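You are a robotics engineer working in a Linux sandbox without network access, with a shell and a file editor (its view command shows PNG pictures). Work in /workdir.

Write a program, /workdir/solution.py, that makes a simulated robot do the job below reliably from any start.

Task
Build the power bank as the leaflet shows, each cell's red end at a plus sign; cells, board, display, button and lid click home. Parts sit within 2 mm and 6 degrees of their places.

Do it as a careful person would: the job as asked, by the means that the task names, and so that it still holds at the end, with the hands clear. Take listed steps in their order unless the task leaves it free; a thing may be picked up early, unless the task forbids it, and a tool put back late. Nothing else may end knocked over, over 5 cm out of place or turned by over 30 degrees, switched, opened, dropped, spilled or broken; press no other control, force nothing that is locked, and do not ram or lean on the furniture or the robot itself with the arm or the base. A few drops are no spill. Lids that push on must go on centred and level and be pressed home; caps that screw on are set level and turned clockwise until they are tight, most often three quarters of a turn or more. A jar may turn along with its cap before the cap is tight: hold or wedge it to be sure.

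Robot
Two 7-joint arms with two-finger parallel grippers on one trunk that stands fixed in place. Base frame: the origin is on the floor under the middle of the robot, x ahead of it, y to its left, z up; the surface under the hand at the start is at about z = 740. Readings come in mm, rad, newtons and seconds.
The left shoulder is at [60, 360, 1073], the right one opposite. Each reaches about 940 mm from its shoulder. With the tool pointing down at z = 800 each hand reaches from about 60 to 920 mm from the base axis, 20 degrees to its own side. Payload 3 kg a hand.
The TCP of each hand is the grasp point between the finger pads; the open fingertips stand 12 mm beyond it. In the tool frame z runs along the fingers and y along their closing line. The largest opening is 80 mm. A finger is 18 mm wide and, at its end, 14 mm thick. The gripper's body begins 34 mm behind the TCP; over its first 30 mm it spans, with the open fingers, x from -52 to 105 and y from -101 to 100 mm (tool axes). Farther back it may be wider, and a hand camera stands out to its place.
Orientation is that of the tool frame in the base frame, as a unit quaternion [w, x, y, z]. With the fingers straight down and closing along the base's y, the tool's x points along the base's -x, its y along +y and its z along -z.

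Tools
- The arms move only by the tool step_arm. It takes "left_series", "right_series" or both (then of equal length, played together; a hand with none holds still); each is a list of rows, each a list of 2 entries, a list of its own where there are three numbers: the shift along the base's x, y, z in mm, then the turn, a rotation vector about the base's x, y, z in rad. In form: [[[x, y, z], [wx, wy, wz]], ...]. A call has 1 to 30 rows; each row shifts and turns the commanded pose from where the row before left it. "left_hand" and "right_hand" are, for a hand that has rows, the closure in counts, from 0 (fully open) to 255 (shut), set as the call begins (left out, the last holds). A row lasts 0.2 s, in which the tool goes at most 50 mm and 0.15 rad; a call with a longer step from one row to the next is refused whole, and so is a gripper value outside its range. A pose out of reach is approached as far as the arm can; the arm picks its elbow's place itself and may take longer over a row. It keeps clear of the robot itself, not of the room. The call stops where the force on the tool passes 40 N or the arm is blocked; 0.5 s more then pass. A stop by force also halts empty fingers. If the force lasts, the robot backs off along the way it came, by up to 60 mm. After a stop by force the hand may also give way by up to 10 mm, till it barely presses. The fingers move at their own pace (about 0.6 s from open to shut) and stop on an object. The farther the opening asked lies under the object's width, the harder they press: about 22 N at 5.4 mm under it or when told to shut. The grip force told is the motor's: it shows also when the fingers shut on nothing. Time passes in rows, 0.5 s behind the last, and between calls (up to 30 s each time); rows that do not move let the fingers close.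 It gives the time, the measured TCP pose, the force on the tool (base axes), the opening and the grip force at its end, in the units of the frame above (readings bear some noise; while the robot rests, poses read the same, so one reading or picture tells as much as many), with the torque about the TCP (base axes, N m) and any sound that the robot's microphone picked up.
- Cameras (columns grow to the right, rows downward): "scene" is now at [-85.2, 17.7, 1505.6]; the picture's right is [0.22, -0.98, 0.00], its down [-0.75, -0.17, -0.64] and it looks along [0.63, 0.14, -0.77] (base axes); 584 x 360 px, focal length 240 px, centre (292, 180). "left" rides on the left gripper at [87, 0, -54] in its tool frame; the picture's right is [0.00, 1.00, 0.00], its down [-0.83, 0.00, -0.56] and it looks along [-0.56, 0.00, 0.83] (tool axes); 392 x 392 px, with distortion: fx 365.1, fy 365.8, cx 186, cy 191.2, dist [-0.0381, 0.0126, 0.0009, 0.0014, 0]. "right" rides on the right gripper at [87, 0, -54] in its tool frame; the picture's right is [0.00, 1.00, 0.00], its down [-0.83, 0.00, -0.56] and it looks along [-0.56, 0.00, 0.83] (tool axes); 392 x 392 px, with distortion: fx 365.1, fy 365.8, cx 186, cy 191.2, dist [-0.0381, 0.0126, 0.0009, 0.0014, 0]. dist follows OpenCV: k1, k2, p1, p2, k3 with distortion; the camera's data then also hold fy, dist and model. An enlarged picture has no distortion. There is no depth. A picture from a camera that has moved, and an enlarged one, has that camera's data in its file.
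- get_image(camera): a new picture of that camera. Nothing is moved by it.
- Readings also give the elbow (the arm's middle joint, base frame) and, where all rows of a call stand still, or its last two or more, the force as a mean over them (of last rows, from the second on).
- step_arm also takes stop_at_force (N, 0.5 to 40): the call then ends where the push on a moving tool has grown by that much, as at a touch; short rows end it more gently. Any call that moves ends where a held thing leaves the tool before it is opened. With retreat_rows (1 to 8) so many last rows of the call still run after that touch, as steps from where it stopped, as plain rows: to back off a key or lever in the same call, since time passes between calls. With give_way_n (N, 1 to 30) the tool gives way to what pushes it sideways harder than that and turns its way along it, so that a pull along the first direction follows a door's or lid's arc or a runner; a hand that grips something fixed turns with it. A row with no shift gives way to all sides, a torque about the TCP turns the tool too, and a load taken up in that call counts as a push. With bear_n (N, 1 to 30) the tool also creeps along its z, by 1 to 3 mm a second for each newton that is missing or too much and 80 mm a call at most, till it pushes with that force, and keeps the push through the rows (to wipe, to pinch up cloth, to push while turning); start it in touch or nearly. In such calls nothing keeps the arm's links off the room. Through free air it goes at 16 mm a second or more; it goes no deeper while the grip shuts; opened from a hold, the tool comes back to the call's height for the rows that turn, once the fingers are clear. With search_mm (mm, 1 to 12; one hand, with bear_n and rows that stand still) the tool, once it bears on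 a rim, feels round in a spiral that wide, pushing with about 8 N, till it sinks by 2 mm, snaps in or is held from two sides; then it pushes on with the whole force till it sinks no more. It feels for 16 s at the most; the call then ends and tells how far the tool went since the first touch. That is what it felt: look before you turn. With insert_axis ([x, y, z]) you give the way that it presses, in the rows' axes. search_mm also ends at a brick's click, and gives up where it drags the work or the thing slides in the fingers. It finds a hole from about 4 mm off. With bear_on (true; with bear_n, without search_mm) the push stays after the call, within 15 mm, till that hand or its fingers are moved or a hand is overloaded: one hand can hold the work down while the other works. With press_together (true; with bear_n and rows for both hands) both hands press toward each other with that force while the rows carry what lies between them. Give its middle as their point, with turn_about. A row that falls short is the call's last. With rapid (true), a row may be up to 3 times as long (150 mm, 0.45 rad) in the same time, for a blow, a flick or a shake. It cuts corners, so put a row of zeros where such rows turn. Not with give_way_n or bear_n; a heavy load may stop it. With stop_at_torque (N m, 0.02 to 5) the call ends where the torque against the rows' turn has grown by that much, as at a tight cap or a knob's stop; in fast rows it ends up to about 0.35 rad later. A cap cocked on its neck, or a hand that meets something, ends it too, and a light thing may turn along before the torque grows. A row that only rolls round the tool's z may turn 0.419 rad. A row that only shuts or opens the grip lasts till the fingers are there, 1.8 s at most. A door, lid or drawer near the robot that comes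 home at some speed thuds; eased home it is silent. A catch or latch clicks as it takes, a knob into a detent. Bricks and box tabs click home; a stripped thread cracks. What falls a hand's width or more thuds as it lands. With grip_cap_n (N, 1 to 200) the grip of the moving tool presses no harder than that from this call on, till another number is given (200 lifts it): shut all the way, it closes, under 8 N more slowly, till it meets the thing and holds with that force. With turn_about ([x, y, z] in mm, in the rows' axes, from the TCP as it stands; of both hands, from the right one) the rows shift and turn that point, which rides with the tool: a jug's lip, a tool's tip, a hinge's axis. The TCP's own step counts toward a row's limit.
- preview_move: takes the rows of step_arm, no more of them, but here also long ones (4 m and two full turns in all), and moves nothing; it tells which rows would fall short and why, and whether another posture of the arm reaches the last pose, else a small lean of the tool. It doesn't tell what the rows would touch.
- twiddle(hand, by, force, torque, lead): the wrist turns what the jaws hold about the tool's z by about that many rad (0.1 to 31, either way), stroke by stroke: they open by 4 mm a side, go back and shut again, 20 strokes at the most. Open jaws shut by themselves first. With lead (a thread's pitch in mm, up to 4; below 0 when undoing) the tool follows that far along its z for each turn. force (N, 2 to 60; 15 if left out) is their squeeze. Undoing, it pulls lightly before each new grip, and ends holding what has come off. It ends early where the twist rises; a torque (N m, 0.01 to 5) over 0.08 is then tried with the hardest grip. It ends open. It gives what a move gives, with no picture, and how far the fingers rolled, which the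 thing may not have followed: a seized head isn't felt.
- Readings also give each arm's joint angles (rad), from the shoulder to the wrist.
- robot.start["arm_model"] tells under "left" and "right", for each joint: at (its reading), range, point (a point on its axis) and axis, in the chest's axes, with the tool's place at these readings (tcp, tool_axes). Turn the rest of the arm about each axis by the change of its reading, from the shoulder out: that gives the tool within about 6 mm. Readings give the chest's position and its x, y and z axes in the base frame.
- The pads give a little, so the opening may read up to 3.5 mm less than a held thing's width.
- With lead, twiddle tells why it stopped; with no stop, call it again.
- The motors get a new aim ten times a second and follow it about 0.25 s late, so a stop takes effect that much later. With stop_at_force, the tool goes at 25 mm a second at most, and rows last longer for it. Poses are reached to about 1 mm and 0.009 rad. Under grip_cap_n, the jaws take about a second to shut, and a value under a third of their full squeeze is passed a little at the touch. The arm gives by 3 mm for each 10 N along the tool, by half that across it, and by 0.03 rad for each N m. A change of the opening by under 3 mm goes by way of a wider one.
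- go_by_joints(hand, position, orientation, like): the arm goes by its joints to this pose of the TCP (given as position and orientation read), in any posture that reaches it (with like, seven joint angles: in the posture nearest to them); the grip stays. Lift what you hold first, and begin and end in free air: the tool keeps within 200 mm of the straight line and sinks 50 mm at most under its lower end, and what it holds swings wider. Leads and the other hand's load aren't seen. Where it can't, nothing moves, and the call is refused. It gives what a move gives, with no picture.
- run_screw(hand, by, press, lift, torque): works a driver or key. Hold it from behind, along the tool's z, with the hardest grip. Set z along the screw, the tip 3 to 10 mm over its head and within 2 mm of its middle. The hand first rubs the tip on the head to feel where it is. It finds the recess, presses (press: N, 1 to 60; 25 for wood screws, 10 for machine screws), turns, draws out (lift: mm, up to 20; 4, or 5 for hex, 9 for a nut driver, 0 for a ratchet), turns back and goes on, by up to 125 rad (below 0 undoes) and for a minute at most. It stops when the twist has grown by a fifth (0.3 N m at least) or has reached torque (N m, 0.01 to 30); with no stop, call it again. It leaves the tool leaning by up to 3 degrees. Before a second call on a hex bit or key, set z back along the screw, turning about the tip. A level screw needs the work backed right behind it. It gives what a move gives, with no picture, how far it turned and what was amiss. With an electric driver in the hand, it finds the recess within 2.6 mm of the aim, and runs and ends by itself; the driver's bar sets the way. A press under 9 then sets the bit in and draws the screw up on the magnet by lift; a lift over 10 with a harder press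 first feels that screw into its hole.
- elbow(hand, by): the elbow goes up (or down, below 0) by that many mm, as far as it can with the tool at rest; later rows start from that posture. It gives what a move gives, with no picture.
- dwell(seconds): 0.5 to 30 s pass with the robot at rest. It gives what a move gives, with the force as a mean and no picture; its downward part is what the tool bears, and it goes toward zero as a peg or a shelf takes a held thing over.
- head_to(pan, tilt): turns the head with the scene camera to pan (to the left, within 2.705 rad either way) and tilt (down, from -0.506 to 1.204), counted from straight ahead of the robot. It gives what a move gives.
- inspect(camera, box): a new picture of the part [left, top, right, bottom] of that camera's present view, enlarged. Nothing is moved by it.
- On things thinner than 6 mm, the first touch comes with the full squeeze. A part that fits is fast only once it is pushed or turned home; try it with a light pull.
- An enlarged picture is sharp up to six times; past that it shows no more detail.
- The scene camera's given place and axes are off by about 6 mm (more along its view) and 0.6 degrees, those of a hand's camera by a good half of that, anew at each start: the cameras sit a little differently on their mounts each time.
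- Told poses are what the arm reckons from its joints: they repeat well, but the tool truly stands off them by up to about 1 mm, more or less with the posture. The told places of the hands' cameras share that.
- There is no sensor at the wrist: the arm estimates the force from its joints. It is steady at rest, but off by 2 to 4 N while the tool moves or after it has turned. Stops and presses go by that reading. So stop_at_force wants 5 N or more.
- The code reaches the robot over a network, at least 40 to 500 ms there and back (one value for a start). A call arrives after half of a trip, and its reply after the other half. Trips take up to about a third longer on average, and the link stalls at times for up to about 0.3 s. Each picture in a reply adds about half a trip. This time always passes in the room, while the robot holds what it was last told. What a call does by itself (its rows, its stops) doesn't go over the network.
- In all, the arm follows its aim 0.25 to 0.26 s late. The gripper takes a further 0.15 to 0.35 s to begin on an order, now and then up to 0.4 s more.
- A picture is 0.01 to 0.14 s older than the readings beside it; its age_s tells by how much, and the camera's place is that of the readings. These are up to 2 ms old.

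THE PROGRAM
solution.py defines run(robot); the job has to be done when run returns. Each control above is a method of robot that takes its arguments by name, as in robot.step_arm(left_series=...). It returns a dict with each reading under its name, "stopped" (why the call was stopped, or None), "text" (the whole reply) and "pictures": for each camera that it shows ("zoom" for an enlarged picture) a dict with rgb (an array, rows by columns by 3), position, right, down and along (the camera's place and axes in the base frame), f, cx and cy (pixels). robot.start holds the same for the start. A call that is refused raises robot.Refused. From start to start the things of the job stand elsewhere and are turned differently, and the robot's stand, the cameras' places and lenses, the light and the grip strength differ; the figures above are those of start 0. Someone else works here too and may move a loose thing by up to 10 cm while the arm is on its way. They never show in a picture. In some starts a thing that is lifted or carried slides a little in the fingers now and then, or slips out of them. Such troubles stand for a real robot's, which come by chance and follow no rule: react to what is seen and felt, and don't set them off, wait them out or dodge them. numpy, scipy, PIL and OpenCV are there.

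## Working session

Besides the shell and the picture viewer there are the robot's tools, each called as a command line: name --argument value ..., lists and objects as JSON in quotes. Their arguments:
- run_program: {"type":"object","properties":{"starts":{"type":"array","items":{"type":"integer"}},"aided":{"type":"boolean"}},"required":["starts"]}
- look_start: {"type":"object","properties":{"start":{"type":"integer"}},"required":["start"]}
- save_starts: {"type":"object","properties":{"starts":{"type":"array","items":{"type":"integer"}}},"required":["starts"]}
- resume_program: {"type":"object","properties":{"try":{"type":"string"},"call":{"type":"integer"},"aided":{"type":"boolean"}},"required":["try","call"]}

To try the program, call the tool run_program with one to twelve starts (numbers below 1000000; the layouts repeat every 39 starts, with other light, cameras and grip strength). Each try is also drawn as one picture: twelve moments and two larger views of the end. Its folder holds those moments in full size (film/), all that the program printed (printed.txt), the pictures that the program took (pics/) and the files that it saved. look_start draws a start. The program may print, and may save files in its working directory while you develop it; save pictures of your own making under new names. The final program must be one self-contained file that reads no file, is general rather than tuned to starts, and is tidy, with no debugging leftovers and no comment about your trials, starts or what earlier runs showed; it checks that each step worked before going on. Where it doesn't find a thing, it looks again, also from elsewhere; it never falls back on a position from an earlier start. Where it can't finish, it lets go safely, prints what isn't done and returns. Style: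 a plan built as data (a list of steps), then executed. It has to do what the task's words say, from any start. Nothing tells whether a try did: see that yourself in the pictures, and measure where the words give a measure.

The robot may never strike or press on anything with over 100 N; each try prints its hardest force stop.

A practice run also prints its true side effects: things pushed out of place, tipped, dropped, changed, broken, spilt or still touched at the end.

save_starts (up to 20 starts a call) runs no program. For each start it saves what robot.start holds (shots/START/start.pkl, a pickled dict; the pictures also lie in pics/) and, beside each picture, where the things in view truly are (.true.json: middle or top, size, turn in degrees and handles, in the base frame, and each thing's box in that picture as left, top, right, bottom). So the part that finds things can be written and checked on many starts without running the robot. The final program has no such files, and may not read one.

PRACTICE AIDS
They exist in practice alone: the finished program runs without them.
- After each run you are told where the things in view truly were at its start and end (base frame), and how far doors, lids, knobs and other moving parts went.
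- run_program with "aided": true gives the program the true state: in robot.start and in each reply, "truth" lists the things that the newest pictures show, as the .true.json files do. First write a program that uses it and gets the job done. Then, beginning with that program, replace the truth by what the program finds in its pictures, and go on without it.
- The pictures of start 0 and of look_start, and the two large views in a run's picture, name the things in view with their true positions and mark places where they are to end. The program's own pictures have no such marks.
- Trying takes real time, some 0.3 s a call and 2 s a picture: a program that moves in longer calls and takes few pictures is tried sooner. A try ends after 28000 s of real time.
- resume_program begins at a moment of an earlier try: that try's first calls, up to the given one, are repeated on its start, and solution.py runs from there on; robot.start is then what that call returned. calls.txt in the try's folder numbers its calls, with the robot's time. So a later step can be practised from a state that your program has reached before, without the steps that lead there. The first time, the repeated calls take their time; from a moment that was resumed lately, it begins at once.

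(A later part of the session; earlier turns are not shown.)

```bash
cd /workdir && cat src/20_shapes* src/25_finding*
```

```text
# ---------------------------------------------------------------- the kit (mm, z = 0 at a part's underside)

FLOOR = 1.57
CHANNEL = 11.11
PLUS_MARKS = (-25.87, 44.74)
MINUS_MARKS = (-74.02, -3.36)
CELL_RADIUS = 9.19
SOCKET = (-3.6, 6.1)
SWITCH = (-3.6, -13.05)
SIDES = (-1, 1)


def case_shape():
    s = Shape(6.0)
    s.block((-92, 92), (-24.3, 24.3), (0, FLOOR))
    long, wide = 4.03, 0.93
    arm = np.array([(long, -wide), (long, wide), (wide, wide)])
    cross = np.concatenate([arm @ about_z(a)[:2, :2].T for a in (0, 90, 180, 270)])
    for k in SIDES:
        s.block((-92, 92), (k * 20.67, k * 24.37), (0, 9))
        s.block((-92, 92), (k * 20.67, k * 21.98), (9, 10.9), "t")
        s.line((-92, k * 24.37, 9), (92, k * 24.37, 9))
        s.line((-92, k * 21.98, 9), (92, k * 21.98, 9))
        for x in (-92, 92):
            s.line((x, k * 24.37, FLOOR), (x, k * 24.37, 9))
            s.line((x, k * 21.98, 9), (x, k * 24.37, 9))
        s.block((k * 91.2, k * 92.0), (-18.3, 18.3), (FLOOR, 5.73))
        s.line((k * 92.0, -18.3, 5.73), (k * 92.0, 18.3, 5.73))
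        for x in MINUS_MARKS:
            s.patch(2, FLOOR, (x - wide, x + wide), (k * CHANNEL - long, k * CHANNEL + long))
        for x in PLUS_MARKS:
            s.loop([(x + a, k * CHANNEL + b, FLOOR) for a, b in cross])
        for x in (61, 79):
            s.ring(2, 5.58, (x, k * 15), 2.56, 10)
            s.rod(2, (FLOOR, 5.58), (x, k * 15), 2.56)
        s.block((55.7, 84.4), (k * 19.3, k * 20.67), (FLOOR, 7.5))
    for xs in ((-84.97, -83.02), (53.81, 55.77)):
        s.block(xs, (-20.57, 20.57), (FLOOR, 14.38), "t")
    for xs in ((-83.02, -16.81), (-12.36, 53.81)):
        s.block(xs, (-1.51, 1.51), (FLOOR, 10.9), "t")
    s.block((83.4, 84.51), (-19.3, 19.3), (FLOOR, 8.16))
    s.line((84.51, -19.3, 8.16), (84.51, 19.3, 8.16))
    s.paint("cream", (-92, 92), (-24.3, 24.3), (0, 8), 12)
    return s


def paint_plate(s, colour, half, height, above, beside):
    """Colours a plate's rim, and its faces above and beside what is set into them."""
    s.paint(colour, (-half, half), (-20.3, 20.3), (0, height), 3.5, "yz")
    s.paint(colour, (-half, half), (-20.3, 20.3), (above, height), 3.5, "x")
    for k in SIDES:
        s.paint(colour, (-half, half), (k * beside, k * 20.3), (3, above), 3.5, "x")


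def bridge_shape():
    s = Shape(3.5)
    s.block((-1.81, 1.81), (-20.26, 20.26), (0, 16.15), "tbu")
    for x, y in product((-1.86, 1.86), (-CHANNEL, CHANNEL)):
        s.ring(0, x, (y, 8.27), 4.6, 14)
    paint_plate(s, "yellow", 1.81, 16.15, 13.2, 16.2)
    return s


def torch_shape():
    s = Shape(3.5)
    s.block((-2.3, 2.3), (-20.26, 20.26), (0, 18.05), "tbu")
    for k in SIDES:
        s.ring(0, k * 2.4, (0, 8.85), 6.6, 16)
        s.ring(0, k * 2.45, (0, 8.85), 3.6, 12)
    paint_plate(s, "orange", 2.3, 18.05, 15.6, 7.5)
    return s


def port_shape():
    s = Shape(3.5)
    s.block((-2.3, 2.3), (-20.26, 20.26), (0, 18.05), "tbu")
    for j, k in product(SIDES, SIDES):
        s.patch(0, j * 2.37, (k * 2.64, k * 16.45), (4.82, 10.41))
        s.patch(0, j * 2.38, (k * 3.45, k * 15.65), (5.69, 9.85))
    paint_plate(s, "black", 2.3, 18.05, 11.0, 17.0)
    for k in SIDES:
        s.paint("blue", (-2.3, 2.3), (k * 4, k * 15), (6.5, 9.0), 3, "x")
    return s


def cell_shape():
    """The cell lies along x about its middle, the red end toward +x."""
    s = Shape(5.0)
    s.rod(0, (-31.97, 31.97), (0, 0), 8.73)
    s.rod(0, (-31.5, 31.5), (0, 0), CELL_RADIUS, (-31, 31))
    s.ring(0, 24.12, (0, 0), CELL_RADIUS, 24)
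    for x in (-31.97, 31.97):
        s.ring(0, x, (0, 0), 8.73, 24)
    s.paint_round("red", 0, (24.12, 31.97), CELL_RADIUS, 3)
    s.paint_round("green", 0, (-31.97, 24.12), CELL_RADIUS, 8)
    return s


def board_shape():
    s = Shape(3.5)
    s.block((-12.97, 12.97), (-19.03, 19.03), (0.1, 1.0), "tb")
    xs, ys = (-11.99, 4.78), (-5.57, 17.89)
    s.block(xs, ys, (1.0, 9.3), "bu")
    s.patch(2, 11.1, xs, ys)
    for x in (xs[0], xs[1] - 0.8):
        s.block((x, x + 0.8), ys, (9.3, 11.1))
    for y in (ys[0], ys[1] - 0.8):
        s.block(xs, (y, y + 0.8), (9.3, 11.1))
    for k in range(-4, 5):
        s.ring(2, 9.3, (SOCKET[0], SOCKET[1] + 2 * k), 0.69, 4)
    s.block((SWITCH[0] - 3.89, SWITCH[0] + 3.89), (SWITCH[1] - 3.89, SWITCH[1] + 3.89), (1.0, 8.85), "tu")
    s.rod(2, (8.85, 13), SWITCH, 1.81, (8.85, 10.8))
    for k in SIDES:
        s.block((5.93, 12.97), (k * 3.12, k * 15.88), (1.0, 6.68), "tu")
    s.paint("blue", (-12.97, 12.97), (-19.03, 19.03), (0.1, 1.0), 2.6, "z")
    s.paint("black", xs, ys, (1.0, 11.1), 4.2)
    for k in SIDES:
        s.paint("light", (5.93, 12.97), (k * 3.12, k * 15.88), (1.0, 6.68), 4, "z")
    return s


def display_shape():
    s = Shape(3.0)
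    s.block((-6.9, 6.9), (-10.45, 10.45), (0, 5.0), "tbu")
    s.patch(2, 5.0, (-6.03, 6.03), (-9.55, 9.55))
    for k in (-1.5, -0.5, 0.5, 1.5):
        s.patch(2, 5.0, (-3.6, 3.6), (k * 4.05 - 1.41, k * 4.05 + 1.41))
    s.paint("lime", (-3.6, 3.6), (-7.5, 7.5), (4.0, 5.0), 2, "z")
    s.paint("light", (-6.9, 6.9), (-10.45, 10.45), (1.5, 5.0), 2, "xy")
    s.paint("light", (-6.9, 6.9), (-10.45, 10.45), (0, 1.5), 2.5, "z")
    return s


def button_shape():
    s = Shape(2.5)
    s.rod(2, (0, 8.9), (0, 0), 5.18, (0.7, 8.5))
    s.rod(2, (0, 9.7), (0, 0), 4.42)
    s.ring(2, 9.7, (0, 0), 4.42, 16)
    s.ring(2, 0, (0, 0), 5.18, 16)
    s.ring(2, 0, (0, 0), 1.9, 8)
    s.paint_round("red", 2, (0, 9.7), 5.18, 3)
    s.paint("red", (-4.2, 4.2), (-4.2, 4.2), (0, 9.7), 2.8, "z")
    return s


def lid_shape():
    s = Shape(6.0)
    s.block((-91.95, 91.95), (-24.12, 24.12), (11.5, 13.5), "t")
    for k in SIDES:
        s.block((-91.95, 91.95), (k * 22.2, k * 24.12), (0, 13.5))
        s.line((-91.95, k * 24.12, 0), (91.95, k * 24.12, 0))
        for x in (-91.95, 91.95):
            s.line((x, k * 24.12, 0), (x, k * 24.12, 13.5))
    s.ring(2, 13.5, (66.37, SWITCH[1]), 5.71, 16)
    s.patch(2, 13.5, (59.93, 72.81), (-3.96, 15.94))
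    s.paint("dark", (-91.95, 91.95), (-24.12, 24.12), (0, 13.5), 12)
    return s


def finger_shape(opening):
    """Both fingers in the tool frame, with the edges that the hand's own camera sees on them."""
    s = Shape(3.0)
    for k in SIDES:
        def y(outward):
            return k * (opening / 2 + outward)
        s.block((-9, 8.8), (y(-0.6), y(14.3)), (-5.5, 9.8))
        s.block((-6, 6), (y(-0.6), y(14.3)), (9.8, 12))
        s.block((-11, 11), (y(7), y(22)), (-34, -5.5))
        s.line((8.8, y(9.45), -5), (8.8, y(9.45), 8))
        s.line((8.8, y(14.3), -5), (8.8, y(14.3), 8))
        s.line((8.8, y(1), 9.75), (8.8, y(13), 9.75))
        s.line((8.8, y(1), -5.35), (8.8, y(7.5), -5.35))
    return s
# ---------------------------------------------------------------- finding things by their colours

TABLE = 740.0

# Against the mat: log red/green, log blue/green, how far both may be off, least and most log brightness.
COLOURS = {
    "mat": (0.0, 0.0, 0.15, -1.3, 0.8),
    "green": (-0.42, -0.28, 0.28, -1.0, 0.8),
    "red": (1.35, 0.0, 0.48, -1.2, 0.7),
    "yellow": (0.57, -0.7, 0.33, -0.8, 0.9),
    "orange": (0.95, -0.45, 0.24, -0.8, 0.9),
    "blue": (0.05, 0.45, 0.27, -1.2, 0.4),
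    "cream": (0.42, 0.03, 0.07, -0.3, 1.2),
    "light": (0.36, 0.06, 0.14, -0.1, 1.2),
    "dark": (0.33, 0.16, 0.15, -2.5, 0.28),
    "black": (0.34, 0.12, 0.22, -2.5, -0.35),
    "lime": (0.1, -0.12, 0.085, -0.35, 0.9),
}


def read_colours(view):
    """Gives the view a map (0 to 1) for each colour, and one of where nothing known stands in front."""
    height, width = view.rgb.shape[:2]
    pixels = np.dstack(np.meshgrid(np.arange(0, width, 4), np.arange(0, height, 4))).astype(float)
    points = view.on_level(pixels.reshape(-1, 2), TABLE)
    hidden = np.zeros(len(points), bool)
    for solid, place in view.hiders:
        hidden |= solid.hides(apply(inverse(place), points), apply(inverse(place), view.eye), 1.5)
    view.open = cv2.resize(np.float32(~hidden).reshape(pixels.shape[:2]), (width, height), interpolation=cv2.INTER_NEAREST)
    logs = np.log(view.smooth + 4)
    tone = np.dstack([logs[..., 0] - logs[..., 1], logs[..., 2] - logs[..., 1], logs.mean(2)])
    mat = np.array([-0.4, -0.1, 4.4], np.float32)
    for radius in (0.25, 0.1, 0.07):
        near = (np.linalg.norm(tone[..., :2] - mat[:2], axis=2) < radius) & (tone[..., 2] > 3.4)
        mat = np.median(tone[near], 0) if near.sum() > 200 else mat
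    red, blue, bright = np.moveaxis(tone - mat, 2, 0)
    view.colours = {
        name: np.exp(-0.7 * (np.hypot(red - r, blue - b) / off) ** 4) * view.open
        * np.clip(np.minimum(bright - least, most - bright) / 0.15 + 0.5, 0, 1)
        for name, (r, b, off, least, most) in COLOURS.items()}
    return view


def strike_out(view, shape, T, colours=("red", "green", "blue")):
    """Takes a known part's telling colours off the view's maps, so that no other part is seen in them."""
    for colour in set(colours) & set(shape.spots):
        points, areas = apply(T, shape.spots[colour][:, :3]), np.linalg.norm(shape.spots[colour][:, 3:], axis=1)
        radii = (0.7 * np.sqrt(areas) + 1) * view.f / np.maximum(view.depth(points), 50)
        for (u, v), radius in zip(np.clip(view.project(points), -1e3, 1e4), radii):
            cv2.circle(view.colours[colour], (round(u), round(v)), round(radius), 0, -1)


def pick_values(image, pixels):
    """An image's values at these pixels, 0 outside of it."""
    grid = np.asarray(pixels, np.float32).reshape(len(pixels), -1, 2)
    return cv2.remap(image, grid, None, cv2.INTER_LINEAR).reshape(pixels.shape[:-1])


def apart(places, merit, count, near, degrees):
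    """The best few places, of which no two are both near and turned alike."""
    chosen, left = [], np.argsort(-merit)
    while len(left) and len(chosen) < count:
        chosen.append(left[0])
        away = places[left] - places[left[0]]
        left = left[(np.linalg.norm(away[:, :2], axis=1) > near) | (np.abs(wrap(away[:, 3])) > degrees)]
    return chosen


class Bench:
    """The table from above: where its mat lies bare, and where the leaflets rise from it."""

    PITCH = 4.0
    XS, YS = np.arange(280, 1004, PITCH), np.arange(-620, 704, PITCH)
    POINTS = np.dstack([*np.meshgrid(XS, YS, indexing="ij"), np.full((len(XS), len(YS)), TABLE)])
    LEAFLET_SLOPE, LEAFLET_HEIGHT = 0.36, 280.0
    SIDE_ROOM = 120.0

    def __init__(self, views):
        mat, cream = (np.any([self.map_of(view, colour) for view in views], 0) for colour in ("mat", "cream"))
        mat = ndimage.binary_opening(mat)
        paper = cream & ~ndimage.maximum_filter1d(mat, 20, axis=0, mode="constant", origin=-10)
        paper[-1] = True
        self.foot = ndimage.grey_closing(self.XS[paper.argmax(0)] - self.PITCH, 52, mode="nearest")
        self.foot = ndimage.minimum_filter1d(self.foot, 7)
        patches = ndimage.label(mat & (self.XS[:, None] < self.foot))[0]
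        self.bare = patches == np.bincount(patches[patches > 0], minlength=2).argmax()
        self.front, self.left = self.XS[self.bare.any(1).argmax()], self.YS[::-1][self.bare.any(0)[::-1].argmax()]
        self.extent, self.vicinity = (self.outline(self.POINTS[self.bare], grown) for grown in (0, 10))

    def map_of(self, view, colour):
        return pick_values(view.colours[colour], view.project(self.POINTS)) > 0.6

    def note(self, view):
        self.bare |= self.map_of(view, "mat") & self.extent

    def cells(self, points):
        return (points[..., :2] - [self.XS[0], self.YS[0]]) / self.PITCH

    def at(self, chart, points):
        """The values of a chart of the table under these points."""
        return ndimage.map_coordinates(np.asarray(chart, np.float32), np.moveaxis(self.cells(points), -1, 0), order=1)

    def outline(self, points, grown):
        """The cells within the hull of these points, and so many more round it."""
        hull = cv2.convexHull(np.int32(np.rint(self.cells(points)[:, ::-1])))
        return cv2.dilate(cv2.fillConvexPoly(np.zeros(self.bare.shape, np.uint8), hull, 1), None, iterations=grown) > 0

    def room_at(self, points, taken, freed):
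        """How far these points lie within bare mat, with the hulls of some points taken and of some freed."""
        bare = self.bare.copy()
        for corners in freed:
            bare |= self.outline(corners, 3) & self.extent
        for corners in taken:
            bare &= ~self.outline(corners, 0)
        return self.at(ndimage.distance_transform_edt(bare) * self.PITCH, points)

    def wall_gap(self, points):
        """How far these points stay in front of the leaflets, and clear of the room's side."""
        height = points[..., 2] - TABLE
        face = np.interp(points[..., 1], self.YS, self.foot) + height * self.LEAFLET_SLOPE
        ahead = np.maximum(face - points[..., 0], height - self.LEAFLET_HEIGHT)
        return np.minimum(ahead, self.left + self.SIDE_ROOM - points[..., 1])

    def nearest_foot(self, y0, y1, beside):
        """The least x of the leaflets' foot between these two y and so far beside them."""
        return self.foot[np.abs(self.YS - (y0 + y1) / 2) < abs(y1 - y0) / 2 + beside].min()

    def holds(self, points):
        return (points[..., 0] > self.front - 25) & (self.wall_gap(points) > 0)


class Pattern:
    """A shape's colours as it rests on the table, and a halo round it that lacks its first colour."""

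    def __init__(self, shape, rest):
        self.rest, extent = rest, np.ptp(apply(rest, shape.corners()), axis=0)
        self.size, self.spots = np.linalg.norm(extent[:2]), {}
        for colour, spots in shape.spots.items():
            outward, above = unit(spots[:, 3:]), rest[2, :3]
            off = spots[:, :3] + 0.5 * outward
            covered = shape.hides(off, off + 0.1 * outward, -0.2) | shape.hides(off, 1e4 * above, -0.2) & (outward @ above > 0.5)
            spots = spots[~covered & (outward @ above > -0.5)]
            if len(spots):
                self.spots[colour] = apply(self.rest, spots[:, :3]), spots[:, 3:] @ rest[:3, :3].T
        self.key = next(iter(self.spots))
        half = extent / 2 + 2.5 + 0.45 * extent[2]
        halo = Shape(half[:2].sum() / 7)
        halo.patch(2, extent[2] / 2, (-half[0], half[0]), (-half[1], half[1]))
        self.halo = halo.ends.mean(1)

    def merit(self, places, view):
        """How well (1 at most) the view shows this pattern at each of these places."""
        toward = spread_out((view.eye - places[:, :3])[:, None], places * [0, 0, 0, -1])[:, 0]

        def values(points, colour):
            pixels = view.project(spread_out(points, places))
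            return pick_values(view.colours[colour], pixels), pick_values(view.open, pixels)

        shares, weights = [], []
        for colour, (points, normals) in self.spots.items():
            area = np.maximum(unit(toward) @ normals.T, 0) + 1e-9
            found, shown = values(points, colour)
            shares.append(np.average(1.25 * found - 0.25 * shown, axis=1, weights=area))
            weights.append(area.sum(1) ** 0.3)
        found, shown = values(self.halo, self.key)
        return np.average(shares, axis=0, weights=weights) - found.sum(1) / np.maximum(shown.sum(1), 4)

    def seeds(self, view, bench, rng):
        """Places that set a spot of the first colour on a pixel of that colour, lone patches favoured."""
        key = np.float32(view.colours[self.key] > 0.5)
        window = int(1.5 * self.size * view.f / (view.eye[2] - TABLE)) | 1
        rows, columns = np.nonzero(key)
        pixels = np.c_[columns, rows]
        chance = bench.holds(view.on_level(pixels, TABLE + 8)) / (cv2.blur(key, (window, window))[rows, columns] + 0.004)
        count = int(min(600 * chance.sum() / window ** 2, 4000))
        if count == 0:
            return np.zeros((0, 4))
        pixels = pixels[rng.choice(len(pixels), count, p=chance / chance.sum())]
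        spots = rng.choice(self.spots[self.key][0], count)
        yaws, levels = rng.uniform(-180, 180, count), TABLE + np.maximum(rng.uniform(-7, 14, count), 0)
        offsets = Rotation.from_euler("z", yaws[:, None], degrees=True).apply(spots)
        return np.c_[view.on_level(pixels, (levels + spots[:, 2])[:, None]) - offsets, yaws]

    def find(self, view, bench, most):
        """The best places for this pattern that lie apart, as fits with their merit for support."""
        rng = np.random.default_rng(0)
        places = self.seeds(view, bench, rng)
        if not len(places):
            return []
        merit, near = self.merit(places, view), min(0.25 * self.size, 40)
        spread = np.array([0.07 * self.size, 0.07 * self.size, 4, 16])
        for count, tries in ((6 * most + 12, 30), (3 * most + 6, 50), (2 * most + 3, 80), (most + 2, 80), (most + 1, 80)):
            places = places[apart(places, merit, count, near, 45)]
            steps = rng.normal(size=(len(places), tries, 4)) * spread
            steps[:, 0] = 0
            steps[..., 2] = np.clip(steps[..., 2], TABLE - places[:, 2:3], TABLE + 24 - places[:, 2:3])
            rays = view.eye - places[:, None, :3]
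            steps[..., :2] += rays[..., :2] / rays[..., 2:] * steps[..., 2:3]
            trials = places[:, None] + steps
            merits = self.merit(trials.reshape(-1, 4), view).reshape(-1, tries) - 0.002 * (trials[..., 2] - TABLE)
            places, merit, spread = trials[np.arange(len(places)), merits.argmax(1)], merits.max(1), spread * 0.6
        merit *= bench.holds(places[:, :3])
        return [Fit(flat(*places[k]) @ self.rest, float(merit[k])) for k in apart(places, merit, most, near, 180)]
```

```bash
cd /workdir && cat src/30_hand* src/40_plan*
```

```text
# ---------------------------------------------------------------- the hands

FINGERS_DOWN = np.diag([-1.0, 1.0, -1.0])
CAMERA_MOUNT = pose(np.array([[0, -0.82687, -0.56239], [1, 0, 0], [0, -0.56239, 0.82687]]), (86.5, 0, -53.1))
FINGERTIP = 12.0
WIDEST = 80.0
STILL = [[0.0, 0.0, 0.0], [0.0, 0.0, 0.0]]

FINGER_POINTS = np.r_[lattice([(-8.5, 8.5), (0, 14.3), (12, 12)], 2.5),
                      [(k * 9, y, z) for k, y, z in product(SIDES, np.linspace(0, 14.3, 7), (8, 2, -5))],
                      lattice([(-11, 11), (22, 22), (-30, -5.5)], 8)]
BODY_POINTS = np.r_[lattice([(-20, 20), (-101, 101), (-34, -34)], 13), lattice([(-20, 20), (-101, 101), (-100, -100)], 50),
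                    lattice([(-52, -52), (-17, 17), (-84, -43)], 20), lattice([(-44, 44), (-44, 44), (-200, -105)], 90),
                    [(x, y, z) for x, z in ((94, -48), (111, -72), (92, -85), (75, -61)) for y in (-21, 0, 21)]]


def gripper_points(opening):
    """Points on the outside of the gripper, in the tool frame."""
    finger = FINGER_POINTS + [0, opening / 2, 0]
    return np.r_[finger, finger * [1, -1, 1], BODY_POINTS]


def tool_pose(p, heading, lean=(0, 0, 0)):
    """The tool at p, fingers down; at heading 0 its camera is on the robot's side."""
    return pose(turn(lean) @ about_z(heading) @ FINGERS_DOWN, p)


def heading_and_lean(T):
    axis = np.cross(-UP, T[:3, 2])
    lean = unit(axis) * np.arctan2(np.linalg.norm(axis), -T[2, 2])
    return yaw_of(turn(-lean) @ T[:3, :3] @ FINGERS_DOWN), lean


class Hand:
    """One arm with its gripper and camera. Poses are in the frame in which its camera is told."""

    NEAREST, REACH, MOST_TWIST = 300.0, 795.0, 158.0

    def __init__(self, robot, name, heard):
        self.robot, self.name, self.heard = robot, name, heard
        self.side = 1 if name == "left" else -1
        self.shoulder = np.array([60.0, 360.0 * self.side, 1073.0])
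        self.parking = np.array([520.0, 380.0 * self.side, 1220.0])
        self.reading = robot.start
        self.lens = robot.start["pictures"][name]
        self.offset = np.zeros(3)
        self.correction = None
        self.aim = self.T

    def read(self, what):
        return np.array(self.reading[f"{self.name}_{what}"], float)

    @property
    def T(self):
        w, x, y, z = self.read("orientation")
        return pose(Rotation.from_quat([x, y, z, w]).as_matrix(), self.read("position") + self.offset)

    @property
    def opening(self):
        return float(self.read("gripper_width"))

    def bearing(self, p):
        return np.degrees(np.arctan2(p[1] - self.shoulder[1], p[0] - self.shoulder[0]))

    def span(self, p):
        return np.linalg.norm(p[:2] - self.shoulder[:2])

    def twist(self, T):
        """Degrees that the wrist is turned from the middle of its range at this pose."""
        return wrap(heading_and_lean(T)[0] - self.bearing(T[:3, 3]) + 45 * self.side)

    def strain(self, T):
        """How near this pose comes to the ends of the arm's reach, twist and lean; infinite beyond them."""
        span, ahead = self.span(T[:3, 3]), unit(T[:2, 3] - self.shoulder[:2])
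        outward, sideways = T[:2, 2] @ ahead, T[:2, 2] @ [-ahead[1], ahead[0]]
        spare = min(self.REACH + min(outward * 140, outward * 255) - span, span - outward * 210 - self.NEAREST)
        twist, lean = abs(self.twist(T)) / self.MOST_TWIST, np.arccos(min(-T[2, 2], 1))
        return np.exp(-spare / 15) + twist ** 4 + 1.5 * lean + 20 * sideways ** 4 if spare > 0 and twist < 1 and lean < 0.92 else np.inf

    def play(self, rows, opening=None, **options):
        """Plays rows and returns whether they ran to their end."""
        if opening is not None:
            options[f"{self.name}_hand"] = int(np.clip(round(255 * (1 - opening / WIDEST)), 0, 255))
        for start in range(0, len(rows), 30):
            self.reading = self.robot.step_arm(**{f"{self.name}_series": rows[start:start + 30]}, **options)
            self.heard.update(re.findall(r"\b(?:snap|pop)\b", self.reading["text"]))
            if self.reading["stopped"]:
                self.aim = self.T
                return False
        return True

    def rows_to(self, goal, start, stride, swing=7.0):
        """Rows along a straight line, the wrist turning the way that keeps it within its range."""
        (heading, lean), (goal_heading, goal_lean) = heading_and_lean(start), heading_and_lean(goal)
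        roll = self.twist(goal) - self.twist(start) + self.bearing(goal[:3, 3]) - self.bearing(start[:3, 3])
        way = goal[:3, 3] - start[:3, 3]
        arc = abs(roll) + np.degrees(np.linalg.norm(goal_lean - lean))
        count = int(max(np.linalg.norm(way) / stride, arc / swing)) + 1
        weights = np.r_[0.5, np.ones(count - 1), 0.5] if count > 2 else np.ones(count)
        shares = np.r_[0, np.cumsum(weights)] / weights.sum()
        stops = [tool_pose(start[:3, 3] + s * way, heading + s * roll, lean + s * (goal_lean - lean)) for s in shares]
        return [[(b[:3, 3] - a[:3, 3]).tolist(), rotvec(b[:3, :3] @ a[:3, :3].T).tolist()] for a, b in zip(stops, stops[1:])]

    def move(self, *goals, stride=40.0, rest=4, **options):
        """Goes through these poses and returns whether nothing stopped the arm."""
        rows = []
        for goal in goals:
            rows, self.aim = rows + self.rows_to(goal, self.aim, stride), goal
        if not self.play(rows + [STILL] * rest, **options):
            return False
        if rest >= 4 and "stop_at_force" not in options:
            miss = self.T[:3, 3] - self.aim[:3, 3]
            far = np.linalg.norm(miss) > 4 or angle_between(self.T, self.aim) > 2
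            self.aim = self.T if far else shifted(self.aim, 0.3 * miss)
        return True

    def slide(self, to, **options):
        """Moves the TCP to this point and leaves the tool turned as it is."""
        return self.move(pose(self.aim[:3, :3], to), **options)

    def rise(self, by, **options):
        return self.slide(self.aim[:3, 3] + by * UP, **{"stride": 12.0, **options})

    def tuck_elbow(self):
        """The elbow wanders as the wrist turns. This brings it back, and a little inward where the hand works near a side."""
        angles, position = self.read("joint angles"), self.read("position")
        swing = angles[2] + 0.4 * (self.side * position[1] > 150)
        if abs(swing) > 0.25:
            like = angles + swing * np.array([1, 0, -1, 0, 0.6, 0, 0])
            with suppress(self.robot.Refused):
                self.reading = self.robot.go_by_joints(hand=self.name, position=position.tolist(),
                                                       orientation=self.read("orientation").tolist(), like=like.tolist())
                self.aim = self.T

    def set_opening(self, opening):
        self.play([STILL] * 5, opening=opening)

    def look(self, points=None, border=0.0):
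        """A picture from the hand's camera, enlarged to these points and a border in mm around them."""
        correction = np.eye(4) if self.correction is None else self.correction
        height, width = self.lens["rgb"].shape[:2]
        box = np.array([0, 0, width, height])
        if points is not None:
            q = apply(inverse(self.T @ CAMERA_MOUNT @ correction), points)
            q[:, 2] = np.maximum(q[:, 2], 30)
            pixels = np.array([self.lens["cx"], self.lens["cy"]]) + self.lens["f"] * q[:, :2] / q[:, 2:]
            pad = border * self.lens["f"] / q[:, 2:]
            low, high = np.maximum((pixels - pad).min(0), 0), np.minimum((pixels + pad).max(0), box[2:])
            side = np.clip((high - low).max(), width / 6, min(width, height))
            corner = np.clip((low + high - side) / 2, 0, box[2:] - side)
            box = np.r_[corner, corner + side]
        picture = self.robot.inspect(camera=self.name, box=[int(round(v)) for v in box])["pictures"]["zoom"]
        view = View(picture, correction)
        view.tool = view.told @ inverse(CAMERA_MOUNT)
        view.hiders = [(finger_shape(self.opening), view.tool)]
        change = view.tool[:3, 3] - self.T[:3, 3]
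        self.offset, self.aim = self.offset + change, shifted(self.aim, change)
        return view

    def calibrate(self):
        """Finds how the camera truly sits on its mount, from where it sees the fingers."""
        self.set_opening(30)
        view = self.look(apply(self.T, [(9, -30, -6), (9, 30, 12)]), 8)
        fingers, view.hiders = finger_shape(self.opening), []
        found = fit(fingers, view.tool, view, doubt(3.5, (0, 0, 0.3), view.tool))
        found = fit(fingers, found.T, view, doubt(0.7, (0, 0, 0.3), view.tool))
        if found.support > 0.5:
            self.correction = inverse(view.told) @ view.tool @ inverse(found.T) @ view.T
        self.set_opening(WIDEST)
# ---------------------------------------------------------------- the parts, and the plan

ACROSS, ALONG, ROUND = (0, 180), (90, 270), range(0, 360, 30)
LEANS = (-28, -20, -10, 0, 10, 20, 28)


class Grip(NamedTuple):
    G: np.ndarray           # the tool's pose in the part's frame
    width: float
    cost: float


def grips(points, headings, width, leans=(0,), cost=0.0, lying=np.eye(4)):
    """Grips on a part that lies so, with the fingers' lowest edge at these points and the tool leaning about its closing line."""
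    found = []
    for point, heading, lean in product(points, headings, np.radians(leans)):
        R = about_z(heading) @ FINGERS_DOWN @ turn([0, lean, 0])
        pad = np.add(point, (4 * np.cos(lean) + 8.5 * abs(np.sin(lean))) * UP)
        found.append(Grip(inverse(lying) @ pose(R, pad - 8 * R[:, 2]), width, cost))
    return found


class Rest:
    """A way for a part to lie, upright or toppled about its y: its looks, and the grips that move it or tip it back."""

    def __init__(self, shape, degrees, moving=()):
        self.degrees, self.T = degrees, shape.lying(degrees)
        self.pattern = Pattern(shape, self.T)
        self.extent = deep, wide, high = np.ptp(apply(self.T, shape.corners()), axis=0)
        self.moving, self.hooks = moving, []
        for heading, lean in product(range(0, 360, 90), (0, -15, -28)):
            behind = about_z(heading)[:, 0]
            gap = abs(behind) @ self.extent / 2 + 13 - 20 * np.tan(np.radians(lean))
            self.hooks += grips([gap * behind + min(3, high / 3) * UP], (heading,), 0.0, (lean,), lying=self.T)
        if degrees:
            low = max(0.6, high - 9)
            self.moving = [grip for headings, width in ((ACROSS, wide), (ALONG, deep))
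                           for grip in grips([(0, 0, low)], headings, width, LEANS, lying=self.T)]
            self.tipping = grips([(max(deep / 2 - 4.9, 0), 0, low)], (0,), wide, (15, 30, 40, 50), lying=self.T)
            topples_at = np.degrees(np.arctan2(high, deep))
            self.tipped = [(shape.lying(degrees - 90 + share * topples_at), 6 * share) for share in (0, 0.2, 0.4, 0.55)]

    def under(self, T):
        """The place and yaw on the table of a part that lies so at this pose."""
        frame = T @ inverse(self.T)
        return np.array([*frame[:2, 3], TABLE, yaw_of(frame)])


class Kind:
    """A kind of part: its shape, the turns that leave it alike, the grips that set it in, and the ways it can lie."""

    def __init__(self, name, shape, turns, setting, moving, topples=(), round_about=None):
        self.name, self.shape, self.setting, self.round_about = name, shape, setting, round_about
        self.turns = [flat(0, 0, 0, degrees) for degrees in turns]
        self.rests = [Rest(shape, 0, [*setting, *moving]), *(Rest(shape, degrees) for degrees in topples)]
        self.size = self.rests[0].pattern.size

    def middle(self, T):
        return apply(T, self.shape.middle())

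    def corners(self, T):
        return apply(T, self.shape.corners())

    def rest(self, T):
        return max(self.rests, key=lambda rest: T[2, :3] @ rest.T[2, :3])

    def overlap(self, A, B):
        return np.linalg.norm(self.middle(A) - self.middle(B)) < np.clip(0.25 * self.size, 16, 40)

    def tidy(self, T):
        """The same place, a round cell rolled so that its y is level."""
        if self.round_about != 0:
            return T
        across = unit(np.cross(UP, T[:3, 0]))
        return pose(np.c_[T[:3, 0], across, np.cross(T[:3, 0], across)], T[:3, 3])

    def degrees_between(self, A, B):
        """How far two poses of this part are turned apart, of all turns that show."""
        if self.round_about is None:
            return min(angle_between(A, B @ turned) for turned in self.turns)
        return np.degrees(np.arccos(np.clip(A[:3, self.round_about] @ B[:3, self.round_about], -1, 1)))

    def ways_to_lie(self, T, eye):
        """Poses in all its rests that look much like this one from the eye."""
        middle, rest = self.middle(T), self.rest(T)
        for other in self.rests:
            centre = middle + (eye - middle) * (other.extent[2] - rest.extent[2]) / 2 / (eye - middle)[2]
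            for yaw in range(0, 360, 30 if self.round_about == 2 and other.degrees == 90 else 180):
                yield flat(*centre - other.extent[2] / 2 * UP, rest.under(T)[3] + yaw) @ other.T


def plate(name, shape, topples):
    return Kind(name, shape, (0, 180), grips([(0, 0, 10.5)], ACROSS, 40.6),
                grips([(0, 0, 10.5)], ACROSS, 40.6, LEANS) + grips([(0, 0, 10.5)], ALONG, 4.4, LEANS, 1), topples)


CASE = Kind("case", case_shape(), (0,), [], grips([(x, 0, 2.0) for x in (-15, -45, 30)], ACROSS, 48.6, LEANS)
            + grips([(x, k * CHANNEL, 7.5) for x in (54.8, -84) for k in SIDES], ALONG, 2.0, LEANS, 4))
BRIDGE = plate("contact bridge", bridge_shape(), (90,))
TORCH = plate("torch plate", torch_shape(), (90,))
PORT = plate("port plate", port_shape(), (90, 180))
CELL = Kind("cell", cell_shape(), (0,), grips([(0, 0, 3.5)], ALONG, 65.0) + grips([(0, 0, 5.0)], ALONG, 65.0, cost=8),
            grips([(x, 0, -4.5) for x in (-20, 0, 20)], ACROSS, 18.3, LEANS, 0.5) + grips([(0, 0, -1.0)], ALONG, 65.0, LEANS), round_about=0)
BOARD = Kind("charging board", board_shape(), (0,), grips([(-3.6, 0.5, 5.8)], ACROSS, 35.0),
             grips([(-3.6, 0.5, 3.0)], ACROSS, 35.0, LEANS) + grips([(0.4, 6, 3.0)], ALONG, 25.0, LEANS, 0.5))
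DISPLAY = Kind("display", display_shape(), (0, 180), grips([(0, 0, 2.0)], ACROSS, 21.0) + grips([(0, 0, 3.0)], ACROSS, 21.0, cost=8),
               grips([(0, 0, 1.5)], ACROSS, 21.0, LEANS) + grips([(0, 0, 1.5)], ALONG, 13.9, LEANS, 0.5), (90, 180))
BUTTON = Kind("button", button_shape(), range(0, 360, 90), grips([(0, 0, 5.0)], ROUND, 10.4),
              grips([(0, 0, 3.0)], ROUND, 10.4, LEANS), (90, 180), round_about=2)
LID = Kind("lid", lid_shape(), (0,), grips([(55, 0, 5.0)], (180,), 48.3) + grips([(-55, 0, 5.0)], (0,), 48.3, cost=0.5),
           grips([(x, 0, 3.0) for x in (-55, 0, 55)], ACROSS, 48.3, LEANS, 0.5))
KINDS = (CASE, LID, CELL, PORT, BOARD, BRIDGE, TORCH, DISPLAY, BUTTON)


class Step(NamedTuple):
    title: str
    kind: Kind
    home: tuple             # the part's place in the case's frame
    rests: float            # how far over that place it comes to rest before it is pressed
    presses: list           # where on the part the shut fingers press it home
    forces: tuple           # newtons for each try at that; 0 is for creeping down only till it clicks
    clicks: bool = True
    peek: float = 0.0       # how far a long part is held aside, for the camera to see the case under it

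    def homes(self):
        return [pose(p=self.home) @ turned for turned in self.kind.turns]


FIRM, LIGHT, GENTLE = (14, 25), (7,), (0, 18)
ON_CELL = [(0, 0, CELL_RADIUS)]
BOARD_EDGE = (85, 0, 12.7)
PLAN = [
    Step("contact bridge", BRIDGE, (-14.6, 0, 1.8), 0, [(0, 0, 16.15)], LIGHT, clicks=False),
    Step("first far cell", CELL, (-49.7, CHANNEL, 10.75), 5.5, ON_CELL, FIRM),
    Step("second far cell", CELL, (-49.7, -CHANNEL, 10.75), 5.5, ON_CELL, FIRM),
    Step("first near cell", CELL, (20.7, CHANNEL, 10.75), 5.5, ON_CELL, FIRM),
    Step("second near cell", CELL, (20.7, -CHANNEL, 10.75), 5.5, ON_CELL, FIRM),
    Step("charging board", BOARD, (69.8, 0, 6.05), 1, [(SOCKET[0], 8, 11.1)], FIRM),
    Step("display", DISPLAY, (66.35, 6.0, 15.3), 1, [(0, 0, 5.0)], GENTLE),
    Step("button", BUTTON, (66.35, SWITCH[1], 15.35), 1, [(0, 0, 9.7)], GENTLE),
    Step("torch plate", TORCH, (-88, 0, 1.8), 0, [(0, 0, 18.05)], LIGHT, clicks=False),
    Step("port plate", PORT, (88, 0, 1.8), 0, [(0, 0, 18.05)], LIGHT, clicks=False),
    Step("lid", LID, (0, 0, 10.6), 0, [(0, 0, 13.5), (45, 0, 13.5), (-60, 0, 13.5)], FIRM, peek=30.0),
]
```

```bash
cd /workdir && cat src/50_scene*
```

```text
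# ---------------------------------------------------------------- what is known of the table

class Choice(NamedTuple):
    """A way to take a part and where to bring it."""
    cost: float
    hand: Hand
    grip: Grip
    opening: float
    goal: np.ndarray


NO_WAY = Choice(np.inf, None, None, 0.0, None)


class Offset(NamedTuple):
    """How a part lies off its place: mm beside and over it, and degrees turned."""
    beside: float
    over: float
    turned: float
    support: float

    def within(self, beside, over, turned):
        return self.support > 0.4 and self.beside < beside and self.over < over and self.turned < turned


class Scene:
    """Where the case and the loose parts were seen, what the case holds, and what a hand can do there."""

    def __init__(self, hands):
        self.hands = hands
        self.bench = None
        self.case = None
        self.assembly = CASE.shape
        self.loose = Counter([CASE, *(step.kind for step in PLAN)])
        self.seen = {kind: [] for kind in KINDS}
        self.seated = []
        self.failed = []
        self.upset = set()

    def shape_of(self, kind):
        return self.assembly if kind is CASE else kind.shape

    def seat(self, step):
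        self.assembly = self.assembly.with_part(step.kind.shape, pose(p=step.home))
        self.seated.append(step)
        self.loose[step.kind] -= 1
        self.forget(step.kind, self.case @ pose(p=step.home))
        self.failed = []
        self.upset.discard(step.kind)

    def may_be_toppled(self, kind, T):
        return kind in self.upset and self.bench.at(self.bench.vicinity, T[None, :3, 3])[0] > 0

    def sightings(self, kind, view):
        """Where a wide view shows a loose part of this kind: upright, or in any rest once such a part may have toppled."""
        count = self.loose[kind]
        patterns = [Pattern(self.assembly, np.eye(4))] if kind is CASE else [rest.pattern for rest in kind.rests]
        found = [s for pattern in patterns[:None if kind in self.upset else 1] if count for s in pattern.find(view, self.bench, count + 2)]
        return [s for s in found if s.support > 0.3 and (kind.rest(s.T).degrees == 0 or self.may_be_toppled(kind, s.T))]

    def note(self, view):
        """Takes over what a wide view shows, in place of what was seen there before."""
        self.bench.note(view)
        for kind in KINDS:
            new = self.sightings(kind, view)
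            old = [s for s in self.seen[kind] if not view.shows(kind.corners(s.T))]
            self.seen[kind] = []
            for sighting in sorted(new + old, key=lambda s: -s.support):
                if not any(kind.overlap(sighting.T, s.T) for s in self.seen[kind]):
                    self.seen[kind].append(sighting)
            if kind in (CASE, CELL, PORT):
                for sighting in sorted(new, key=lambda s: -s.support)[:self.loose[kind]]:
                    if sighting.support > 0.5:
                        strike_out(view, self.shape_of(kind), sighting.T)
            if kind is CASE and self.case is not None:
                strike_out(view, self.assembly, self.case)

    def forget(self, kind, T):
        self.seen[kind] = [s for s in self.seen[kind] if not kind.overlap(s.T, T)]

    def on_case(self, kind, T):
        """Whether a loose part at this pose lies in or on the case."""
        return self.case is not None and (np.abs(apply(inverse(self.case), kind.middle(T))[:2]) < (95, 25)).all()

    def hiders(self, kind, T):
        return [(self.assembly, self.case)] if kind is not CASE and self.on_case(kind, T) else []

    def surroundings(self, step):
        """Corners of the stretch of the case that a step's part goes into."""
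        half = max(np.ptp(step.kind.shape.corners()[:, 0]) / 2 + 8, 25)
        xs = np.clip(step.home[0] + np.array([-half, half]), -92, 92)
        return apply(self.case, list(product(xs, (-25, 25), (0, 20))))

    def things(self, but, at):
        """Shapes and poses of all that lies about, without the part of this kind at this pose."""
        found = [] if but is CASE or self.case is None else [(self.assembly, self.case)]
        for kind in KINDS[1:]:
            others = [s for s in self.seen[kind] if kind is not but or not kind.overlap(s.T, at)]
            found += [(kind.shape, s.T) for s in others[:self.loose[kind] - (kind is but)] if s.support > 0.4]
        return found

    def crowding(self, T, opening, things):
        """A cost for how near the gripper comes to things on its way down to this pose; infinite for table and wall."""
        points, body = apply(T, gripper_points(opening)), apply(T, BODY_POINTS)
        if points[:, 2].min() < TABLE + 0.3 or self.bench.wall_gap(points).min() < 8:
            return np.inf
        if (self.bench.at(self.bench.bare, body[body[:, 2] < TABLE + 14]) < 1).any():
            return 30.0
        low = points[points[:, 2] < TABLE + 45]
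        for margin, cost in ((0.3, 30.0), (2.5, 4.0), (5.0, 1.0)):
            if any(covers(shape, place, low, margin) for shape, place in things):
                return cost
        return 0.0

    def effort(self, hand, T, opening, things):
        """A cost for bringing this hand's tool to this pose."""
        strain = hand.strain(T)
        if strain == np.inf:
            return strain
        again = sum(h is hand and np.linalg.norm((T - F)[:2, 3]) < 8 and angle_between(T, F) < 12 for h, F in self.failed)
        return strain + 6 * again + self.crowding(T, opening, things)

    def takings(self, kind, T, some_grips, P):
        """The ways to take the part that now lies at P, where it lies at T, with one of these grips; the cheapest first."""
        things, found = self.things(kind, P), []
        for grip, (spare, cost) in product(some_grips, ((13, 0), (7, 1.5))):
            opening = min(grip.width + spare, WIDEST)
            if not covers(self.shape_of(kind), np.eye(4), apply(grip.G, gripper_points(opening)), 0.3):
                found += [Choice(cost + grip.cost + self.effort(hand, T @ grip.G, opening, things), hand, grip, opening, None)
                          for hand in self.hands]
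        return sorted((c for c in found if c.cost < np.inf), key=lambda c: c.cost)

    def cheapest(self, takings, goals, things):
        """The best of these takings with the best of these goals, each of which comes with a cost."""
        best = NO_WAY
        for taking, (goal, cost) in product(takings, goals):
            if taking.cost + cost < best.cost:
                cost += taking.cost + self.effort(taking.hand, goal @ taking.grip.G, taking.grip.width + 6, things)
                best = min(best, taking._replace(cost=cost, goal=goal), key=lambda c: c.cost)
        return best

    def direct(self, step, T, P):
        """The best way to take the part that now lies at P straight to its place in the case, from where it lies at T."""
        goals = [(self.case @ home, 0) for home in step.homes()]
        things = [thing for thing in self.things(step.kind, P) if thing[0] is not self.assembly]
        return self.cheapest(self.takings(step.kind, T, step.kind.setting, P), goals, things)

    def offset(self, step, found):
        """How a part that was seen lies off this step's place."""
        kind, part, home = step.kind, inverse(self.case) @ found.T, step.homes()[0]
        shift = kind.middle(part) - kind.middle(home)
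        return Offset(np.linalg.norm(shift[:2]), shift[2], kind.degrees_between(part, home), found.support)

    def awkwardness(self, kind, places, P):
        """What it costs to have the part that now lies at P at each of these places, and the room round it there."""
        half = kind.rest(P).extent / 2
        ground = spread_out(lattice([(-half[0], half[0]), (-half[1], half[1]), (0, 0)], 17), places)
        taken = [apply(T, shape.corners()) for shape, T in self.things(kind, P)]
        room = self.bench.room_at(ground, taken, [kind.corners(P)] * (kind in (CASE, LID))).min(1)
        ends = spread_out(np.outer(SIDES, [half[0], 0, 0]), places)
        beyond = np.array([np.linalg.norm(ends[..., :2] - h.shoulder[:2], axis=2).max(1) - h.REACH + 20 for h in self.hands])
        cost = np.clip(beyond / 5 + 1, 0, 4).sum(0) + np.clip(beyond.min(0) / 2, 0, None)
        cost += np.clip(115 - self.bench.wall_gap(ends).min(1), 0, None) / 3 + np.clip(26 - room, 0, None) / 5
        return cost, room

    def spots(self, kind, P, count):
        """Some handy places on the bare mat for the part at P, as poses with their costs."""
        places = np.array(list(product(np.arange(self.bench.front + 20, 800, 14), np.arange(-300, 400, 14), [TABLE], range(0, 180, 15))))
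        cost, room = self.awkwardness(kind, places, P)
        places, cost = places[room > 6], (cost + np.linalg.norm(places[:, :2] - P[:2, 3], axis=1) / 300)[room > 6]
        rest = kind.rest(P)
        goals = [(places[k] + [0, 0, 0, half], cost[k]) for k in apart(places, -cost, count, 40, 40) for half in (0, 180)]
        return [(flat(*place) @ rest.T, cost + abs(wrap(place[3] - rest.under(P)[3])) / 180) for place, cost in goals]

    def unhandiness(self, kind, T, P):
        return self.awkwardness(kind, kind.rest(T).under(T)[None], P)[0][0]

    def move(self, kind, P, goals):
        return self.cheapest(self.takings(kind, P, kind.rest(P).moving, P), goals, self.things(kind, P))

    def case_move(self, now):
        """The best way to a place where the case is handier for both hands than it is now."""
        return self.move(CASE, self.case, [(T, cost) for T, cost in self.spots(CASE, self.case, 10) if cost < now - 0.5])

    def pull(self, kind, P):
        """The best way to draw a part that no grip can take toward the robot."""
        things, found = self.things(kind, P), [NO_WAY]
        for hand, hook in product(self.hands, kind.rest(P).hooks):
            tool = P @ hook.G
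            way = unit(tool[:3, 0] * [1, 1, 0])
            if way[0] < -0.5:
                goal = shifted(P, 40 * way)
                cost = hook.cost + self.effort(hand, tool, 0, things) + self.unhandiness(kind, goal, P) / 4 + 4 * (1 + way[0])
                found.append(Choice(cost, hand, hook, 0.0, goal))
        return min(found, key=lambda c: c.cost)

    def tip(self, kind, T, P):
        """The best way to tip the toppled part that now lies at P toward upright, where it lies at T."""
        rest = kind.rest(T)
        goals = [(flat(*rest.under(T)) @ tipped, cost) for tipped, cost in rest.tipped]
        return self.cheapest(self.takings(kind, T, rest.tipping, P), goals, self.things(kind, P))

    def detour(self, step, P):
        """The best way to bring the part at P nearer to going straight into the case: tipped up, or laid elsewhere."""
        kind = step.kind
        if kind.rest(P).degrees == 0:
            return self.move(kind, P, [(T, cost + self.direct(step, T, P).cost) for T, cost in self.spots(kind, P, 10)])
        ways = [self.move(kind, P, [(T, 3 + cost + self.tip(kind, T, P).cost) for T, cost in self.spots(kind, P, 80)])]
        if kind.corners(P)[:, 2].min() < TABLE + 2.5 and self.bench.at(self.bench.extent, P[None, :3, 3])[0] > 0:
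            ways.append(self.tip(kind, P, P))
        return min(ways, key=lambda c: c.cost)

    def resting_places(self, hand, held):
        """Where a held part can be set down: where it lay, unless that was on the case, or on the bare mat."""
        kind, things = held.kind, self.things(held.kind, held.origin)
        goals = [(T, cost + self.effort(hand, T @ held.grip.G, held.grip.width + 6, things)) for T, cost in self.spots(kind, held.origin, 6)]
        free = [T for T, cost in sorted(goals, key=lambda goal: goal[1]) if cost < np.inf]
        return free[:3] if self.on_case(kind, held.origin) else [held.origin, *free[:2]]

    def release_height(self, step, tool, width):
        """The least height over its place at which a part can be let go, the fingers clear of the case."""
        points = apply(tool, np.r_[gripper_points(width), gripper_points(width + 7)])
        heights = max(step.rests, 1) + np.arange(0, 6, 0.25)
        return next((h for h in heights if not covers(self.assembly, self.case, points + h * UP, 0.9)), None)


def covers(shape, T, points, margin):
    """Whether any of these points lies within or under a thing, grown by the margin."""
    points = apply(inverse(T), points)
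    points = points[(np.abs(points - shape.middle()) < np.ptp(shape.corners(), axis=0) / 2 + 15).all(1)]
    return len(points) > 0 and shape.hides(points, 1e5 * T[2, :3], margin).any()
```

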